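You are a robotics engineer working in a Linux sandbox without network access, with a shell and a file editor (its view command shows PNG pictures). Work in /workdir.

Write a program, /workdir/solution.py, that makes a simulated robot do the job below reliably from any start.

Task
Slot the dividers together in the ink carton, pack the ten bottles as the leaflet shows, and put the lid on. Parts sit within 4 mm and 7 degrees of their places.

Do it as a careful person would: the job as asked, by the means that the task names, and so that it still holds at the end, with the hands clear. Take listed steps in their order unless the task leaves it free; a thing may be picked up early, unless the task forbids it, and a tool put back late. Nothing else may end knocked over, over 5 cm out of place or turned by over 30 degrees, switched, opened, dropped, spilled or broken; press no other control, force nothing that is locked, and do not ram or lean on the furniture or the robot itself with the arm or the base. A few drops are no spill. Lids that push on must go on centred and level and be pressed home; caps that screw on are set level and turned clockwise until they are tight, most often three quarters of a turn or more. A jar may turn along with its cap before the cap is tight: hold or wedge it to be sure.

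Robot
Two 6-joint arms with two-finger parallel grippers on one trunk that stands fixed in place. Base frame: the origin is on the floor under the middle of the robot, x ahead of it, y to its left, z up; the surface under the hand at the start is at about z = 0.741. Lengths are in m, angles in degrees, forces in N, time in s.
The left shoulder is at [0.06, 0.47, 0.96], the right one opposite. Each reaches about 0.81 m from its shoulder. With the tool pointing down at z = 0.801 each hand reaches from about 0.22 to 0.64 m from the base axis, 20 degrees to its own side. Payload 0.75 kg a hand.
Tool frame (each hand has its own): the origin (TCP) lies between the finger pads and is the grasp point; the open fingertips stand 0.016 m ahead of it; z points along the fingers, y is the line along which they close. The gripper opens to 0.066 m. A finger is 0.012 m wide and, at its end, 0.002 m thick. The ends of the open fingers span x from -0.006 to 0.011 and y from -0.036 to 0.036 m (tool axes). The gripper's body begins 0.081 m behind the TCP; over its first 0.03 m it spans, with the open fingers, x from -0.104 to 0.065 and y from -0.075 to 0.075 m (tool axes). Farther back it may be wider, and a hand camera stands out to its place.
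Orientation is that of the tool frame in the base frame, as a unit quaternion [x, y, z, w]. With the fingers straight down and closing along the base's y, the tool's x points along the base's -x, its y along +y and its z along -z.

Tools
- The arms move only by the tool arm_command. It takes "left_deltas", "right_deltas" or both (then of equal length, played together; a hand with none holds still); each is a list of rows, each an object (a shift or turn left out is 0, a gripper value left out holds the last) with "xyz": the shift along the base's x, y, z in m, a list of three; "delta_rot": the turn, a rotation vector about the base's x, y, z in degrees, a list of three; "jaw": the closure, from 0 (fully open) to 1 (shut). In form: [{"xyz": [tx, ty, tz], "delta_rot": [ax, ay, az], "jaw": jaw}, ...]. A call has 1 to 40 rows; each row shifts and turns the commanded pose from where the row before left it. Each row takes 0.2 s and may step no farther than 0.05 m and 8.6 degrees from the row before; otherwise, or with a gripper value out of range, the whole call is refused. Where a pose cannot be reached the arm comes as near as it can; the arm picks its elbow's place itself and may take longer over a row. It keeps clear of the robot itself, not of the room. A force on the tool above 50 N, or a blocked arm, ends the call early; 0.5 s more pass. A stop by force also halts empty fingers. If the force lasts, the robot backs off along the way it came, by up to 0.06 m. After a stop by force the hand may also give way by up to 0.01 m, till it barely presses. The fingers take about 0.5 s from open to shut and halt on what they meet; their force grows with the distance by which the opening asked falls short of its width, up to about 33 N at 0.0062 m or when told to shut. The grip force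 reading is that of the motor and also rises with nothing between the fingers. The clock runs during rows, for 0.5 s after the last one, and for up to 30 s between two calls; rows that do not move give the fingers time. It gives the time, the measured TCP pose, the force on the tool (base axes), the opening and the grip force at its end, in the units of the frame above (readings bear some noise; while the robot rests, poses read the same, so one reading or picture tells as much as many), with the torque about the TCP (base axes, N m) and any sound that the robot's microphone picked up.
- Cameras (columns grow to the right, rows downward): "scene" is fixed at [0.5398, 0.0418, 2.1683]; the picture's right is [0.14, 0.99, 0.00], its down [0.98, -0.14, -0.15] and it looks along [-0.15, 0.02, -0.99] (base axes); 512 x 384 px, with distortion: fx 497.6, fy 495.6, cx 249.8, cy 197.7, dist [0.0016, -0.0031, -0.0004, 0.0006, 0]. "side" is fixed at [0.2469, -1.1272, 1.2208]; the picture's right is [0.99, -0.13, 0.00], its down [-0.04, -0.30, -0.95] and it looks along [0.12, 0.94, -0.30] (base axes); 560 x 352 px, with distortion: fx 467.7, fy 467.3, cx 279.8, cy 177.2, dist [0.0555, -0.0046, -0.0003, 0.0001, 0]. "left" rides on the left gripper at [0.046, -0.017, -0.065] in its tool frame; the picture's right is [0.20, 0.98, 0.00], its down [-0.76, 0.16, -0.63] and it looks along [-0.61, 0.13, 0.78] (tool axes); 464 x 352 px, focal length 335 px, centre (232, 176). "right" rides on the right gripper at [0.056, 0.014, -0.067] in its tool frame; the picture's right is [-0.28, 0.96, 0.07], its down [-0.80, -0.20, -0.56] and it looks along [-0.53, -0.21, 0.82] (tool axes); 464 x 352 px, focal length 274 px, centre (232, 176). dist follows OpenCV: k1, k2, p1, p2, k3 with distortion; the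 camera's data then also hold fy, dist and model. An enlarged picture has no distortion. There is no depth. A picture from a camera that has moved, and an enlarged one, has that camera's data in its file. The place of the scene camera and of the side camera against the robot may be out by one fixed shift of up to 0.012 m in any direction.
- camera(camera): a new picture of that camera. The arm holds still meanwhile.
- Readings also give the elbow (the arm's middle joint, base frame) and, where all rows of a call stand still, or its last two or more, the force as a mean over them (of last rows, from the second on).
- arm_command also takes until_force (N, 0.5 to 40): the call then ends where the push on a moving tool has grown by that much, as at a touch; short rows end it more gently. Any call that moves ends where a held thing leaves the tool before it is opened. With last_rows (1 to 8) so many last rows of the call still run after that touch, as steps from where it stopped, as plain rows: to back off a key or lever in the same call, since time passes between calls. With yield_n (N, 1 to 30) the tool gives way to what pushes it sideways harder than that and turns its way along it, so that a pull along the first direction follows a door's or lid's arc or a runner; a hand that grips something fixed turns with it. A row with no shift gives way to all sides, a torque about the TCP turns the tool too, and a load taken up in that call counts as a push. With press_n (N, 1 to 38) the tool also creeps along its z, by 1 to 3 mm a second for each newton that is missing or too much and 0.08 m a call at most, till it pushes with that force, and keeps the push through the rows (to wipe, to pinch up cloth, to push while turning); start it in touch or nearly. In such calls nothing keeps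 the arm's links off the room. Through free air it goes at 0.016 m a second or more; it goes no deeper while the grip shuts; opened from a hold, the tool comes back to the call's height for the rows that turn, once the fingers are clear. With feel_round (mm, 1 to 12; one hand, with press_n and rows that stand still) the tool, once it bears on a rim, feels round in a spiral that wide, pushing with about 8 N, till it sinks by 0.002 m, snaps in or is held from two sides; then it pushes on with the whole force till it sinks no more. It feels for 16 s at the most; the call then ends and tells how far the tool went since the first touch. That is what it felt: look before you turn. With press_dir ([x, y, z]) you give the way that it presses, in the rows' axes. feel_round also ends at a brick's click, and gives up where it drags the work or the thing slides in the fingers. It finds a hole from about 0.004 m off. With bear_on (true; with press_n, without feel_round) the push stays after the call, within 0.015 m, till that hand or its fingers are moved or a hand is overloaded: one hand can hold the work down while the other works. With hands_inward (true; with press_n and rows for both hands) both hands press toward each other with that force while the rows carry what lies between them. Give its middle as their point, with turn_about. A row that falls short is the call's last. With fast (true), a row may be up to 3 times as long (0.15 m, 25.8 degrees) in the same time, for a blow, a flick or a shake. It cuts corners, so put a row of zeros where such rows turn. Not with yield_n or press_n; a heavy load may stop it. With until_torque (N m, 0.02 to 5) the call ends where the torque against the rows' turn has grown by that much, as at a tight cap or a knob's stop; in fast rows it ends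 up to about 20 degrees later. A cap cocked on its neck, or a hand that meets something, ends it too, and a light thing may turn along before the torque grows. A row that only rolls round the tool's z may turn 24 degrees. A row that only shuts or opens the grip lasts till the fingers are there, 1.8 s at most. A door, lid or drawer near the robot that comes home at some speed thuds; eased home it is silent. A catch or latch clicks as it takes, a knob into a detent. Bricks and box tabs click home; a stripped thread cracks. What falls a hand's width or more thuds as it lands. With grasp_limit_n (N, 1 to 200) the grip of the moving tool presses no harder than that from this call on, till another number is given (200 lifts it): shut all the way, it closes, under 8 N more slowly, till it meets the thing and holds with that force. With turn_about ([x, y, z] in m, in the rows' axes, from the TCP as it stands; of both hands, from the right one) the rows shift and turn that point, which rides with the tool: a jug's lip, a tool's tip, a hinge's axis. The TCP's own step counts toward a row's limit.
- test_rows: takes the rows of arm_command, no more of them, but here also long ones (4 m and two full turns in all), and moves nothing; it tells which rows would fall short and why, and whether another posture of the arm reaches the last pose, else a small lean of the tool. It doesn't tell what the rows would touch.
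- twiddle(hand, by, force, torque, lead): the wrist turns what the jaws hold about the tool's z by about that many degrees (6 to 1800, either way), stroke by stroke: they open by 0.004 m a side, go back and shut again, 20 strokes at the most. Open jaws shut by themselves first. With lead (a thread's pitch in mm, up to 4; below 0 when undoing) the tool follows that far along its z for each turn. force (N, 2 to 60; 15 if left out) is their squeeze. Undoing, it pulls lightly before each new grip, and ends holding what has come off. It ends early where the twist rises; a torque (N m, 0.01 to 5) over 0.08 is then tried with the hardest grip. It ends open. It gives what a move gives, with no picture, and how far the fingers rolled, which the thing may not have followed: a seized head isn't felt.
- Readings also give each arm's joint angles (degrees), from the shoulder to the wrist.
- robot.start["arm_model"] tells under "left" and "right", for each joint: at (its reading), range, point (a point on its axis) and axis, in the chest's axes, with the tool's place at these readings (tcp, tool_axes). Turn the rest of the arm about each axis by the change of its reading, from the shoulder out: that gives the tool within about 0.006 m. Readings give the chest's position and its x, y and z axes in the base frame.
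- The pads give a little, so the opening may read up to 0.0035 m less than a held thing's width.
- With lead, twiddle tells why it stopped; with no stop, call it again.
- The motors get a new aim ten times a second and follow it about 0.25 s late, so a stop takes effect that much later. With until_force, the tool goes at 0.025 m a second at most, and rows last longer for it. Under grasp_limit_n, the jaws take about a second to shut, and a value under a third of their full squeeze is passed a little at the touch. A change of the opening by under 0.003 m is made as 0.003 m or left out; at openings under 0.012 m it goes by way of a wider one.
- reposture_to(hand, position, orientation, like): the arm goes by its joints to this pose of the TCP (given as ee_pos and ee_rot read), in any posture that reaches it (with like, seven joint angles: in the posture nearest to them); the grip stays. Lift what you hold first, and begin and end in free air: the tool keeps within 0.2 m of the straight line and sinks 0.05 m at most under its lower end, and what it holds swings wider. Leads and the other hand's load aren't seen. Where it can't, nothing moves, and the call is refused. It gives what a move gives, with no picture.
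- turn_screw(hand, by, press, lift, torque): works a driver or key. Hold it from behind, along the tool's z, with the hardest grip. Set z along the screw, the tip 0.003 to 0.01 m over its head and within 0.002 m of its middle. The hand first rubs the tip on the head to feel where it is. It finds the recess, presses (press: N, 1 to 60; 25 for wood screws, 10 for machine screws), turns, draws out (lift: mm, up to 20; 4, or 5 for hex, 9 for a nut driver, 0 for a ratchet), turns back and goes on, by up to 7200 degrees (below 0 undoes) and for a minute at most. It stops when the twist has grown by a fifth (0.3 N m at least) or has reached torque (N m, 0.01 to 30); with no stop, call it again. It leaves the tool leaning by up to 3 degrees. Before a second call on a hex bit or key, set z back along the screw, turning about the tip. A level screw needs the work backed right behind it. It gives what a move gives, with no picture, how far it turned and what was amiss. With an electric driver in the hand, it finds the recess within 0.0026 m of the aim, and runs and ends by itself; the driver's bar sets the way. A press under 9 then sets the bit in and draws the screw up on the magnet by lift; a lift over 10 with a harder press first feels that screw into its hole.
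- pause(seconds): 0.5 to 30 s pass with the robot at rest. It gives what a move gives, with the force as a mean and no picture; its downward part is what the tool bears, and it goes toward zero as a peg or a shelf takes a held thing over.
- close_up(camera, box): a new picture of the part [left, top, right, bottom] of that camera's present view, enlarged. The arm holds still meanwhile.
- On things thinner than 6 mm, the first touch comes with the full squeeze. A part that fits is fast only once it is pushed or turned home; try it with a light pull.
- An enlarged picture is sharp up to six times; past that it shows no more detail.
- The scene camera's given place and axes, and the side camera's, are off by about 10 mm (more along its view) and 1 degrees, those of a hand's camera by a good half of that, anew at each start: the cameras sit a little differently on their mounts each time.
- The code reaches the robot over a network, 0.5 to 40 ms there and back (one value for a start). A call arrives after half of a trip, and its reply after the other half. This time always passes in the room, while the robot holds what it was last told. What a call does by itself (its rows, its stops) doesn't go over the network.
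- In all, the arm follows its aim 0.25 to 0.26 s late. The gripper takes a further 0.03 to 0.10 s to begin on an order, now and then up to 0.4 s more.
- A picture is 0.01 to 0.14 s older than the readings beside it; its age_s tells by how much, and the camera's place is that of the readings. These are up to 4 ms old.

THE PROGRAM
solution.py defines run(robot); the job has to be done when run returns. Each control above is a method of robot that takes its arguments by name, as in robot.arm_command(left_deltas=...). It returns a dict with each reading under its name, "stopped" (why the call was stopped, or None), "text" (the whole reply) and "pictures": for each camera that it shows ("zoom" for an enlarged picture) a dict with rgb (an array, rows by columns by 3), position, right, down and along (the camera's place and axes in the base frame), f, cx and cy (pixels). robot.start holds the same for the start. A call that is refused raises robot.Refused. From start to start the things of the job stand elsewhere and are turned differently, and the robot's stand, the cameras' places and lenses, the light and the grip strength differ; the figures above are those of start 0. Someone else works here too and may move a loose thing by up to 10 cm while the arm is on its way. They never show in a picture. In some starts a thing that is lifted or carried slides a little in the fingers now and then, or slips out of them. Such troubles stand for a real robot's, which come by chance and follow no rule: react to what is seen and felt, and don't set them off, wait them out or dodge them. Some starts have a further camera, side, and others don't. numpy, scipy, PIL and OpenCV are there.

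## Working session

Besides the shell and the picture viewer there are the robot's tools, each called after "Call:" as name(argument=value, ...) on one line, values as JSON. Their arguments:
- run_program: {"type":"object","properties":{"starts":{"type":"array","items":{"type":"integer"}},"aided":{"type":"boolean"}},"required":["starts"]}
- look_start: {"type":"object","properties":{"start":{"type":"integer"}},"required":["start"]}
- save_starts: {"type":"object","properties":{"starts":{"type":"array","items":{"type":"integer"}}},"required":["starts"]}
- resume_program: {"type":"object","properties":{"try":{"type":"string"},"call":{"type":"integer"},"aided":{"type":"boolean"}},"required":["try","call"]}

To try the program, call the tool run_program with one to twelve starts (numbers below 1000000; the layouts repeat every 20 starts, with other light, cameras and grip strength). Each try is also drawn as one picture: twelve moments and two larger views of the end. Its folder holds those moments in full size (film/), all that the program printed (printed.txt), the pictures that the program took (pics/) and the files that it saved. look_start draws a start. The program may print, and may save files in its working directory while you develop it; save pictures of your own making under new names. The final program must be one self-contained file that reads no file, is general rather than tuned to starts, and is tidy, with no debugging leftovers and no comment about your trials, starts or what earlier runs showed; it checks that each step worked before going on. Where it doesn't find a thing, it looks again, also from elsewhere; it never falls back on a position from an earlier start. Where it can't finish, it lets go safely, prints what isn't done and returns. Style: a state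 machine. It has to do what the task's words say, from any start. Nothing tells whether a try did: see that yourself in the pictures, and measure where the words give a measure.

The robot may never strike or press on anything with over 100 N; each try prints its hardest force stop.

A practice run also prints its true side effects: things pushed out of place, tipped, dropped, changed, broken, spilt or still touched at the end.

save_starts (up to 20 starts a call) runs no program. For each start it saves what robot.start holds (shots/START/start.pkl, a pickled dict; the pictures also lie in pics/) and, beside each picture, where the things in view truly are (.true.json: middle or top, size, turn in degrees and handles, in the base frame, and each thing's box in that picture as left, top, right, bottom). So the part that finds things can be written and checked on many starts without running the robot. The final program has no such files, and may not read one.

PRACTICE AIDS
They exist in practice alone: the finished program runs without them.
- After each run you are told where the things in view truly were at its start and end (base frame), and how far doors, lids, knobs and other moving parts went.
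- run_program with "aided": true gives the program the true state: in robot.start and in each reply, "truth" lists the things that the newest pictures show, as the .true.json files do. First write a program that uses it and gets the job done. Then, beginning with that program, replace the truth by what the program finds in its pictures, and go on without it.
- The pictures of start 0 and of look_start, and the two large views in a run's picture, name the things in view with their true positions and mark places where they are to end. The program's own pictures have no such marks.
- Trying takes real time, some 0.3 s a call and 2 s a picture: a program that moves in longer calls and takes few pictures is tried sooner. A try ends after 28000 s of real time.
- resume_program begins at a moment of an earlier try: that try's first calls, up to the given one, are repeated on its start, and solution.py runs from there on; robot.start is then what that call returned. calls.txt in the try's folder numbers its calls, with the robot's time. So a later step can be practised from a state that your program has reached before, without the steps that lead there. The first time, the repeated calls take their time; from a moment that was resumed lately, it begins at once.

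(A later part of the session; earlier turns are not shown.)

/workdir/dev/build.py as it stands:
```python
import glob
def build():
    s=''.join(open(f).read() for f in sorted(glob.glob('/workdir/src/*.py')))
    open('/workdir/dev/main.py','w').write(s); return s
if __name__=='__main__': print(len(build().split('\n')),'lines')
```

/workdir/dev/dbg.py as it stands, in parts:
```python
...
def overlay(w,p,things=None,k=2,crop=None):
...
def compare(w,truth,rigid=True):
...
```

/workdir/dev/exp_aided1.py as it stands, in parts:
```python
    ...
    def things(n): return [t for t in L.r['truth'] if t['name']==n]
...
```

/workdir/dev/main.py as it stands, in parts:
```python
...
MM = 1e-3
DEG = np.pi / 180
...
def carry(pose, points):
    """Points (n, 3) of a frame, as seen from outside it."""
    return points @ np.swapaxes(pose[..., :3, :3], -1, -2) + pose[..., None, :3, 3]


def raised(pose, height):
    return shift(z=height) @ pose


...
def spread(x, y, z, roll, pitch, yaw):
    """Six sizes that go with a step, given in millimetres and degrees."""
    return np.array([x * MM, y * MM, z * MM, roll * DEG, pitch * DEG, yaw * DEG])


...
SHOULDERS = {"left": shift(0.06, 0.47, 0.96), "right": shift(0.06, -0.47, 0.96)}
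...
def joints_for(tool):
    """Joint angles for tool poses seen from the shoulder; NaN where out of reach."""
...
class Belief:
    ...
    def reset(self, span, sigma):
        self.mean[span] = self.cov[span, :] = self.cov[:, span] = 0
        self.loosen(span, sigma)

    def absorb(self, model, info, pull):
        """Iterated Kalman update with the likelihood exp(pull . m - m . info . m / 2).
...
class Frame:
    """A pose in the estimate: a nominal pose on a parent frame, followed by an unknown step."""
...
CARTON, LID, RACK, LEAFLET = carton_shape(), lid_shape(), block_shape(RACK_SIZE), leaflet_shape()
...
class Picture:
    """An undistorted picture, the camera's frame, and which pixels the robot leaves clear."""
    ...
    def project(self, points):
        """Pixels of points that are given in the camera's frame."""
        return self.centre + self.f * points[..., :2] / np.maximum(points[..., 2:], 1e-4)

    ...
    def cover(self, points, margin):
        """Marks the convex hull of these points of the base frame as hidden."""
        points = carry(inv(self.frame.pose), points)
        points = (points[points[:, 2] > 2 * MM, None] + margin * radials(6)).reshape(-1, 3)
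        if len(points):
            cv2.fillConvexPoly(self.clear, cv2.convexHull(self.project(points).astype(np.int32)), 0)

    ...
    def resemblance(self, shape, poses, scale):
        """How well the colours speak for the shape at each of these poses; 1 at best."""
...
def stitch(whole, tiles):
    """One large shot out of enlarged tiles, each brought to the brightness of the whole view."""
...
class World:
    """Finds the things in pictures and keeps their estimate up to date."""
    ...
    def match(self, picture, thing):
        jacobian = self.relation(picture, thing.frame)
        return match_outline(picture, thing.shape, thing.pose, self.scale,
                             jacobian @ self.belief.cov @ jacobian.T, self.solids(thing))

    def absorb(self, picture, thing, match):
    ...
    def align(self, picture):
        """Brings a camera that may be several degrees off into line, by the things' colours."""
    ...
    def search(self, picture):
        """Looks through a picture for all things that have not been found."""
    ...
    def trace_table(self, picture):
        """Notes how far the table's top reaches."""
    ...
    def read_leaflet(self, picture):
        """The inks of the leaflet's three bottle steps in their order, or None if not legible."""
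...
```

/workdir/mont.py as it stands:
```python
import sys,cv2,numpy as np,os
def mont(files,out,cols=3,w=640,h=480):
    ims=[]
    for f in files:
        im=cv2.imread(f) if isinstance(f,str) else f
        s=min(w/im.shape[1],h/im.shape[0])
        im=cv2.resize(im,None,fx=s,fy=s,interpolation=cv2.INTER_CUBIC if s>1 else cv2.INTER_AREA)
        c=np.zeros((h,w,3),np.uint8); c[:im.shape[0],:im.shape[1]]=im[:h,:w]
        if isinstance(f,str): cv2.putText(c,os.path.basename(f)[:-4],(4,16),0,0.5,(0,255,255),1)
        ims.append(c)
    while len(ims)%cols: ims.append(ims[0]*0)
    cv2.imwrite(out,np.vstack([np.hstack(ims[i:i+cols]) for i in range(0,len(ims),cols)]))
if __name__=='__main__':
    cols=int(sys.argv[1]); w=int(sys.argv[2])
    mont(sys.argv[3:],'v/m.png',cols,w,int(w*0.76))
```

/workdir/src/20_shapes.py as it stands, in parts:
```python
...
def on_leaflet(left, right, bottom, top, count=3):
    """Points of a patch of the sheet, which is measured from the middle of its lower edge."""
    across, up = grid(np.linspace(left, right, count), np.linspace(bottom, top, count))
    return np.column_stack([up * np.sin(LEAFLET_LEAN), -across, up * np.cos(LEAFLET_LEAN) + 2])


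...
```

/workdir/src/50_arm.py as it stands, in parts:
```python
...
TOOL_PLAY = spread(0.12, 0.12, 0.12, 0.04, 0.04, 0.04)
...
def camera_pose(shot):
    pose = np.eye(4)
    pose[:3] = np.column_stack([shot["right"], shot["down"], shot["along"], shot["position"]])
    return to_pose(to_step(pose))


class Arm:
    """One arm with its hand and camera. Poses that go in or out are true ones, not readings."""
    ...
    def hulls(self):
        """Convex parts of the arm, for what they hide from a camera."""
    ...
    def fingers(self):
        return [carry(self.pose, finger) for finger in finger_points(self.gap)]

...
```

Call:
run_program(starts=[47,101,114,126], aided=true)

```text
start 47: the program ran to its end; ended at 152 s after 82 calls; force stops 0; side effects: none; picture: runs/012_start47/film.png
truly, at the start (base frame, m): ink carton middle [0.384, 0.141, 0.779], turned -176.0 degrees; long divider middle [0.392, 0.364, 0.784], turned 95.0 degrees; short divider middle [0.253, 0.353, 0.784], turned -85.0 degrees; short divider middle [0.288, 0.356, 0.784], turned 95.0 degrees; short divider middle [0.323, 0.359, 0.784], turned 95.0 degrees; short divider middle [0.358, 0.361, 0.784], turned 95.0 degrees; ink bottle middle [0.601, -0.27, 0.79], turned 102.0 degrees; ink bottle middle [0.472, 0.0, 0.79], turned -147.0 degrees; ink bottle middle [0.472, 0.065, 0.79], turned -117.0 degrees; ink bottle middle [0.321, -0.075, 0.79], turned 113.0 degrees; ink bottle middle [0.453, -0.174, 0.79], turned -71.0 degrees; ink bottle middle [0.42, -0.086, 0.79], turned -148.0 degrees; ink bottle middle [0.448, -0.339, 0.79], turned -113.0 degrees; ink bottle middle [0.426, -0.46, 0.79], turned -124.0 degrees; ink bottle middle [0.33, -0.295, 0.79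], turned -139.0 degrees; ink bottle middle [0.573, -0.164, 0.79], turned -62.0 degrees
truly, at the end (base frame, m): ink carton middle [0.384, 0.141, 0.779], turned -176.0 degrees; long divider middle [0.392, 0.364, 0.784], turned 95.0 degrees; short divider middle [0.253, 0.353, 0.784], turned -85.0 degrees; short divider middle [0.288, 0.356, 0.784], turned 95.0 degrees; short divider middle [0.323, 0.359, 0.784], turned 95.0 degrees; short divider middle [0.358, 0.361, 0.784], turned 95.0 degrees; ink bottle middle [0.601, -0.27, 0.79], turned 102.0 degrees; ink bottle middle [0.472, 0.0, 0.79], turned -147.0 degrees; ink bottle middle [0.472, 0.065, 0.79], turned -117.0 degrees; ink bottle middle [0.321, -0.075, 0.79], turned 113.0 degrees; ink bottle middle [0.453, -0.174, 0.79], turned -71.0 degrees; ink bottle middle [0.42, -0.086, 0.79], turned -148.0 degrees; ink bottle middle [0.448, -0.339, 0.79], turned -113.0 degrees; ink bottle middle [0.426, -0.46, 0.79], turned -124.0 degrees; ink bottle middle [0.33, -0.295, 0.79], turned -139.0 degrees; ink bottle middle [0.573, -0.164, 0.79], turned -62.0 degrees

start 101: the program ran to its end; ended at 147 s after 83 calls; force stops 0; side effects: none; picture: runs/012_start101/film.png
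truly, at the start (base frame, m): ink carton middle [0.481, 0.105, 0.76], turned 44.0 degrees; long divider middle [0.494, 0.354, 0.765], turned -96.0 degrees; short divider middle [0.359, 0.37, 0.765], turned 84.0 degrees; short divider middle [0.393, 0.366, 0.765], turned 84.0 degrees; short divider middle [0.427, 0.362, 0.765], turned 84.0 degrees; short divider middle [0.461, 0.358, 0.765], turned 84.0 degrees; ink bottle middle [0.434, -0.041, 0.771], turned -58.0 degrees; ink bottle middle [0.467, -0.173, 0.771], turned -138.0 degrees; ink bottle middle [0.636, -0.056, 0.771], turned -37.0 degrees; ink bottle middle [0.335, 0.191, 0.771], turned -95.0 degrees; ink bottle middle [0.547, -0.412, 0.771], turned 179.0 degrees; ink bottle middle [0.341, 0.009, 0.771], turned 54.0 degrees; ink bottle middle [0.521, -0.023, 0.771], turned -75.0 degrees; ink bottle middle [0.609, -0.29, 0.771], turned 94.0 degrees; ink bottle middle [0.634, 0.219, 0.771], turned -69.0 degrees; ink bottle middle [0.394, -0.204, 0.771], turned -35.0 degrees
truly, at the end (base frame, m): ink carton middle [0.481, 0.105, 0.76], turned 44.0 degrees; long divider middle [0.494, 0.354, 0.765], turned -96.0 degrees; short divider middle [0.359, 0.37, 0.765], turned 84.0 degrees; short divider middle [0.393, 0.366, 0.765], turned 84.0 degrees; short divider middle [0.427, 0.362, 0.765], turned 84.0 degrees; short divider middle [0.461, 0.358, 0.765], turned 84.0 degrees; ink bottle middle [0.434, -0.041, 0.771], turned -58.0 degrees; ink bottle middle [0.467, -0.173, 0.771], turned -138.0 degrees; ink bottle middle [0.636, -0.056, 0.771], turned -37.0 degrees; ink bottle middle [0.335, 0.191, 0.771], turned -95.0 degrees; ink bottle middle [0.547, -0.412, 0.771], turned 179.0 degrees; ink bottle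 middle [0.341, 0.009, 0.771], turned 54.0 degrees; ink bottle middle [0.521, -0.023, 0.771], turned -75.0 degrees; ink bottle middle [0.609, -0.29, 0.771], turned 94.0 degrees; ink bottle middle [0.634, 0.219, 0.771], turned -69.0 degrees; ink bottle middle [0.394, -0.204, 0.771], turned -35.0 degrees

start 114: the program ran to its end; ended at 153 s after 82 calls; force stops 0; side effects: none; picture: runs/012_start114/film.png
truly, at the start (base frame, m): ink carton middle [0.446, 0.028, 0.768], turned -85.0 degrees; long divider middle [0.403, 0.359, 0.773], turned 123.0 degrees; short divider middle [0.288, 0.285, 0.773], turned 123.0 degrees; short divider middle [0.317, 0.303, 0.773], turned 123.0 degrees; short divider middle [0.346, 0.322, 0.773], turned 123.0 degrees; short divider middle [0.374, 0.34, 0.773], turned 123.0 degrees; ink bottle middle [0.447, -0.169, 0.779], turned -138.0 degrees; ink bottle middle [0.297, -0.385, 0.779], turned 131.0 degrees; ink bottle middle [0.464, -0.328, 0.779], turned 54.0 degrees; ink bottle middle [0.393, -0.149, 0.779], turned -86.0 degrees; ink bottle middle [0.29, -0.03, 0.779], turned 24.0 degrees; ink bottle middle [0.587, -0.121, 0.779], turned -98.0 degrees; ink bottle middle [0.304, 0.166, 0.779], turned 136.0 degrees; ink bottle middle [0.341, -0.258, 0.779], turned -59.0 degrees; ink bottle middle [0.51, -0.241, 0.779], turned 175.0 degrees; ink bottle middle [0.554, 0.052, 0.779], turned 70.0 degrees
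truly, at the end (base frame, m): ink carton middle [0.446, 0.028, 0.768], turned -85.0 degrees; long divider middle [0.403, 0.359, 0.773], turned 123.0 degrees; short divider middle [0.288, 0.285, 0.773], turned 123.0 degrees; short divider middle [0.317, 0.303, 0.773], turned 123.0 degrees; short divider middle [0.346, 0.322, 0.773], turned 123.0 degrees; short divider middle [0.374, 0.34, 0.773], turned 123.0 degrees; ink bottle middle [0.447, -0.169, 0.779], turned -138.0 degrees; ink bottle middle [0.297, -0.385, 0.779], turned 131.0 degrees; ink bottle middle [0.464, -0.328, 0.779], turned 54.0 degrees; ink bottle middle [0.393, -0.149, 0.779], turned -86.0 degrees; ink bottle middle [0.29, -0.03, 0.779], turned 24.0 degrees; ink bottle middle [0.587, -0.121, 0.779], turned -98.0 degrees; ink bottle middle [0.304, 0.166, 0.779], turned 136.0 degrees; ink bottle middle [0.341, -0.258, 0.779], turned -59.0 degrees; ink bottle middle [0.51, -0.241, 0.779], turned 175.0 degrees; ink bottle middle [0.554, 0.052, 0.779], turned 70.0 degrees

start 126: the program ran to its end; ended at 153 s after 83 calls; force stops 0; side effects: none; picture: runs/012_start126/film.png
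truly, at the start (base frame, m): ink carton middle [0.437, 0.095, 0.766], turned 130.0 degrees; long divider middle [0.47, 0.339, 0.771], turned 100.0 degrees; short divider middle [0.338, 0.315, 0.771], turned 100.0 degrees; short divider middle [0.371, 0.321, 0.771], turned 100.0 degrees; short divider middle [0.404, 0.327, 0.771], turned 100.0 degrees; short divider middle [0.437, 0.333, 0.771], turned 100.0 degrees; ink bottle middle [0.39, -0.395, 0.776], turned 27.0 degrees; ink bottle middle [0.568, 0.079, 0.776], turned 12.0 degrees; ink bottle middle [0.598, -0.14, 0.776], turned 155.0 degrees; ink bottle middle [0.302, -0.357, 0.776], turned -35.0 degrees; ink bottle middle [0.643, -0.043, 0.776], turned -110.0 degrees; ink bottle middle [0.365, -0.141, 0.776], turned 174.0 degrees; ink bottle middle [0.416, -0.279, 0.776], turned 171.0 degrees; ink bottle middle [0.573, -0.344, 0.776], turned -89.0 degrees; ink bottle middle [0.537, -0.136, 0.776], turned -166.0 degrees; ink bottle middle [0.526, -0.057, 0.776], turned -144.0 degrees
truly, at the end (base frame, m): ink carton middle [0.437, 0.095, 0.766], turned 130.0 degrees; long divider middle [0.47, 0.339, 0.771], turned 100.0 degrees; short divider middle [0.338, 0.315, 0.771], turned 100.0 degrees; short divider middle [0.371, 0.321, 0.771], turned 100.0 degrees; short divider middle [0.404, 0.327, 0.771], turned 100.0 degrees; short divider middle [0.437, 0.333, 0.771], turned 100.0 degrees; ink bottle middle [0.39, -0.395, 0.776], turned 27.0 degrees; ink bottle middle [0.568, 0.079, 0.776], turned 12.0 degrees; ink bottle middle [0.598, -0.14, 0.776], turned 155.0 degrees; ink bottle middle [0.302, -0.357, 0.776], turned -35.0 degrees; ink bottle middle [0.643, -0.043, 0.776], turned -110.0 degrees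; ink bottle middle [0.365, -0.141, 0.776], turned 174.0 degrees; ink bottle middle [0.416, -0.279, 0.776], turned 171.0 degrees; ink bottle middle [0.573, -0.344, 0.776], turned -89.0 degrees; ink bottle middle [0.537, -0.136, 0.776], turned -166.0 degrees; ink bottle middle [0.526, -0.057, 0.776], turned -144.0 degrees
```

```bash
cd /workdir && cat >> src/50_arm.py <<'E'


class Cameras:
    """Takes pictures, with the robot's own parts marked in them."""

    def __init__(self, robot, world, arms):
        self.robot, self.world, self.arms = robot, world, arms
        self.scene = Frame(world.belief, None, camera_pose(robot.start["pictures"]["scene"]),
                           spread(12, 12, 20, 1, 1, 1))

    def shot(self, camera, left=0.0, top=0.0, part=1.0):
        """An enlarged part of a camera's view, given in shares of its width and height."""
        height, width = self.robot.start["pictures"][camera]["rgb"].shape[:2]
        box = [round(left * width), round(top * height), round((left + part) * width), round((top + part) * height)]
        return self.robot.close_up(camera=camera, box=box)["pictures"]["zoom"]

    def develop(self, shot, frame):
        picture = Picture(shot, frame)
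        for arm in self.arms:
            doubt = np.sqrt(np.diag(self.world.belief.cov)[arm.camera.span][:3].max())
            for hull in arm.fingers() + ([] if frame is arm.camera else arm.hulls()):
                picture.cover(hull, 1.2 * MM + 1.5 * doubt)
        return picture

    def from_hand(self, arm):
        shot = self.shot(arm.side)
        arm.joints.reading = joints_for(inv(SHOULDERS[arm.side]) @ camera_pose(shot) @ inv(arm.camera.nominal))
        return self.develop(shot, arm.camera)

    def overview(self):
        """The scene camera's whole view at nearly three times its plain sharpness."""
        corners = itertools.product((0, 0.328, 0.656), repeat=2)
        tiles = [self.shot("scene", left, top, 0.344) for left, top in corners]
        return self.develop(stitch(self.shot("scene"), tiles), self.scene)
E
cat > dev/t_cal.py <<'E'
import sys,pickle,glob,time,types; sys.path[:0]=['/workdir/dev','/workdir']
import build; build.build()
from dbg import *
from mont import mont
np.set_printoptions(precision=2,suppress=True,linewidth=170)
def load(d,weak=True,verbose=False,zooms=True):
    s=pickle.load(open(d+'/cal.pkl','rb')); rb=types.SimpleNamespace(start=s['start'])
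    w=World(); arms={h:Arm(rb,w,h) for h in ('left','right')}; C=Cameras(rb,w,list(arms.values()))
    if weak:
        ab=w.absorb
        def ab2(p,t,m):
            if t in (w.lid,w.rack): m=m._replace(info=np.diag([1e5,1e5,0,0,0,1e3,0]),pull=np.zeros(7))
            ab(p,t,m)
        w.absorb=ab2
    big=Picture(s['big'],C.scene); w.search(big); w.trace_table(big); pics=[(None,None,big)]; n={}
    for h,shot,gap,zoom in s['views']:
        if zoom and not zooms: continue
        A=arms[h]; A.gap=gap; C.arms=[A]; C.shot=lambda *a: shot
        if not zoom: w.belief.reset(A.tool.span,TOOL_PLAY)
        t0=time.time(); p=C.from_hand(A); n[h]=n.get(h,0)+(not zoom)
        if n[h]<=2 and not zoom: w.align(p)
        out=[]
        for t in w.things[:-1]:
            if t.found:
                m=w.match(p,t)
                if m:
                    out.append('%s%d'%(t.name[:2],m.quality*100))
                    if m.quality>0.4: w.absorb(p,t,m)
        if verbose and not zoom: print(h,' '.join(out),(w.belief.mean[A.joints.span]/DEG),'%.1fs'%(time.time()-t0))
        pics.append((A,A.joints.reading,p))
    return s,w,arms,pics
if __name__=='__main__':
  for d in sorted(glob.glob('/workdir/runs/012_*')):
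    s,w,arms,pics=load(d,verbose=d.endswith('47'))
    N,E=compare(w,s['truth']); print(d,[t.name for t in w.things if not t.found],np.abs(E).max(0),w.scale*220,w.read_leaflet(pics[0][2]),pics[0][2].resemblance(LEAFLET,w.leaflet.pose,1))
E
python3 dev/t_cal.py
```

```text
/workdir/runs/012_start101 [] [0.6  1.36 0.16] 211.53287453400043 None 0.46808842
/workdir/runs/012_start114 ['leaflet'] [225.81 579.8    2.22] 210.83980050812642 None 0.25248006
/workdir/runs/012_start126 ['black bottle'] [0.62 0.55 0.25] 205.99668616440573 None 0.7695527
left ca80 li84 lo89 bl23 [-0.26  0.05 -0.1   0.3  -1.22  0.99] 0.5s
left ca75 li67 ra66 lo78 sh85 sh88 sh90 sh85 re82 bl31 bl89 [-0.78 -0.2  -0.16  1.58 -1.18  0.25] 0.6s
left li76 ra69 lo77 sh81 sh91 sh88 sh88 [-1.05 -0.56  0.09  1.57 -1.1  -0.16] 0.2s
left li75 [-1.09 -0.59  0.12  1.58 -1.11 -0.14] 0.1s
left ca82 li73 [-1.12 -0.52  0.06  1.59 -1.1  -0.15] 0.1s
left li38 [-1.11 -0.52  0.06  1.59 -1.1  -0.14] 0.1s
left ca73 li70 ra41 lo66 sh86 bl11 [-1.17 -0.51  0.2   1.59 -1.15 -0.07] 0.1s
left ca69 re80 re83 bl26 bl36 bl86 bl88 bl81 bl81 bl80 [-1.35 -0.37  0.28  1.59 -1.28 -0.04] 0.2s
left ca70 re49 bl20 bl81 [-1.46 -0.32  0.24  1.59 -1.24 -0.05] 0.1s
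left ca88 ra59 sh88 sh92 sh93 sh81 [-1.51 -0.35  0.19  1.58 -1.18 -0.02] 0.2s
left ca68 ra63 lo76 sh93 sh78 sh89 [-1.52 -0.39  0.18  1.59 -1.14 -0.02] 0.1s
right bl86 bl86 [-0.89 -0.06  0.    3.79  2.85  0.72] 0.5s
right bl22 bl19 bl82 [-1.13 -0.11 -0.01  3.79  3.55  0.57] 0.5s
right ca55 li67 lo48 sh45 sh66 sh70 sh65 re82 re78 bl36 bl78 bl77 bl78 [-1.87 -0.42 -0.51  3.65  3.35 -0.13] 0.3s
right re79 bl58 [-1.99 -0.54 -0.49  3.58  3.39 -0.21] 0.1s
right re84 bl20 [-1.99 -0.43 -0.48  3.53  3.35 -0.33] 0.1s
right ca67 li37 lo51 sh73 bl38 bl79 [-1.99 -0.41 -0.36  3.56  3.31 -0.46] 0.2s
right ca78 re88 bl79 [-2.03 -0.35 -0.4   3.57  3.38 -0.54] 0.1s
right re83 bl40 bl80 bl82 [-2.03 -0.38 -0.38  3.59  3.39 -0.51] 0.1s
right ca74 li69 lo72 bl30 [-2.   -0.4  -0.38  3.59  3.37 -0.47] 0.1s
right bl82 bl85 bl82 [-1.98 -0.4  -0.35  3.6   3.35 -0.49] 0.1s
right bl77 [-1.98 -0.37 -0.37  3.6   3.34 -0.47] 0.0s
/workdir/runs/012_start47 [] [204.77 199.04   0.85] 216.3049399560781 None 0.6844205
```

```bash
cd /workdir && cat > dev/t2.py <<'E'
from t_cal import *
ims=[]
for d in sorted(glob.glob('/workdir/runs/012_*')):
    s,w,arms,pics=load(d,zooms=False); p=pics[0][2]
    im=p.rgb.clip(0,255).astype('u1')[...,::-1].copy(); C=inv(p.frame.pose)
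    q=p.project(carry(C@w.leaflet.pose,on_leaflet(-220.5,220.5,0,319,2)))[[0,1,3,2]]; cv2.polylines(im,[q.astype('i4')],True,(0,0,255),2)
    for t in w.bottles:
        if t.found: cv2.circle(im,p.project((C@raised(t.pose,.08))[:3,3]).astype(int),30,(0,255,255),2)
    ims.append(im)
    if d.endswith('47'): ex=[]; 
    if d.endswith('47'):
        for k in (2,5,10,14):
            A,r,p=pics[k]; A.joints.reading=r; ex.append(overlay(w,p))
mont(ims,'/workdir/v/m.png',2,760,570); mont(ex,'/workdir/v/m2.png',2,928,704)
E
python3 dev/t2.py
```

```text
/workdir/dev/t2.py:6: RuntimeWarning: invalid value encountered in cast
  q=p.project(carry(C@w.leaflet.pose,on_leaflet(-220.5,220.5,0,319,2)))[[0,1,3,2]]; cv2.polylines(im,[q.astype('i4')],True,(0,0,255),2)
```

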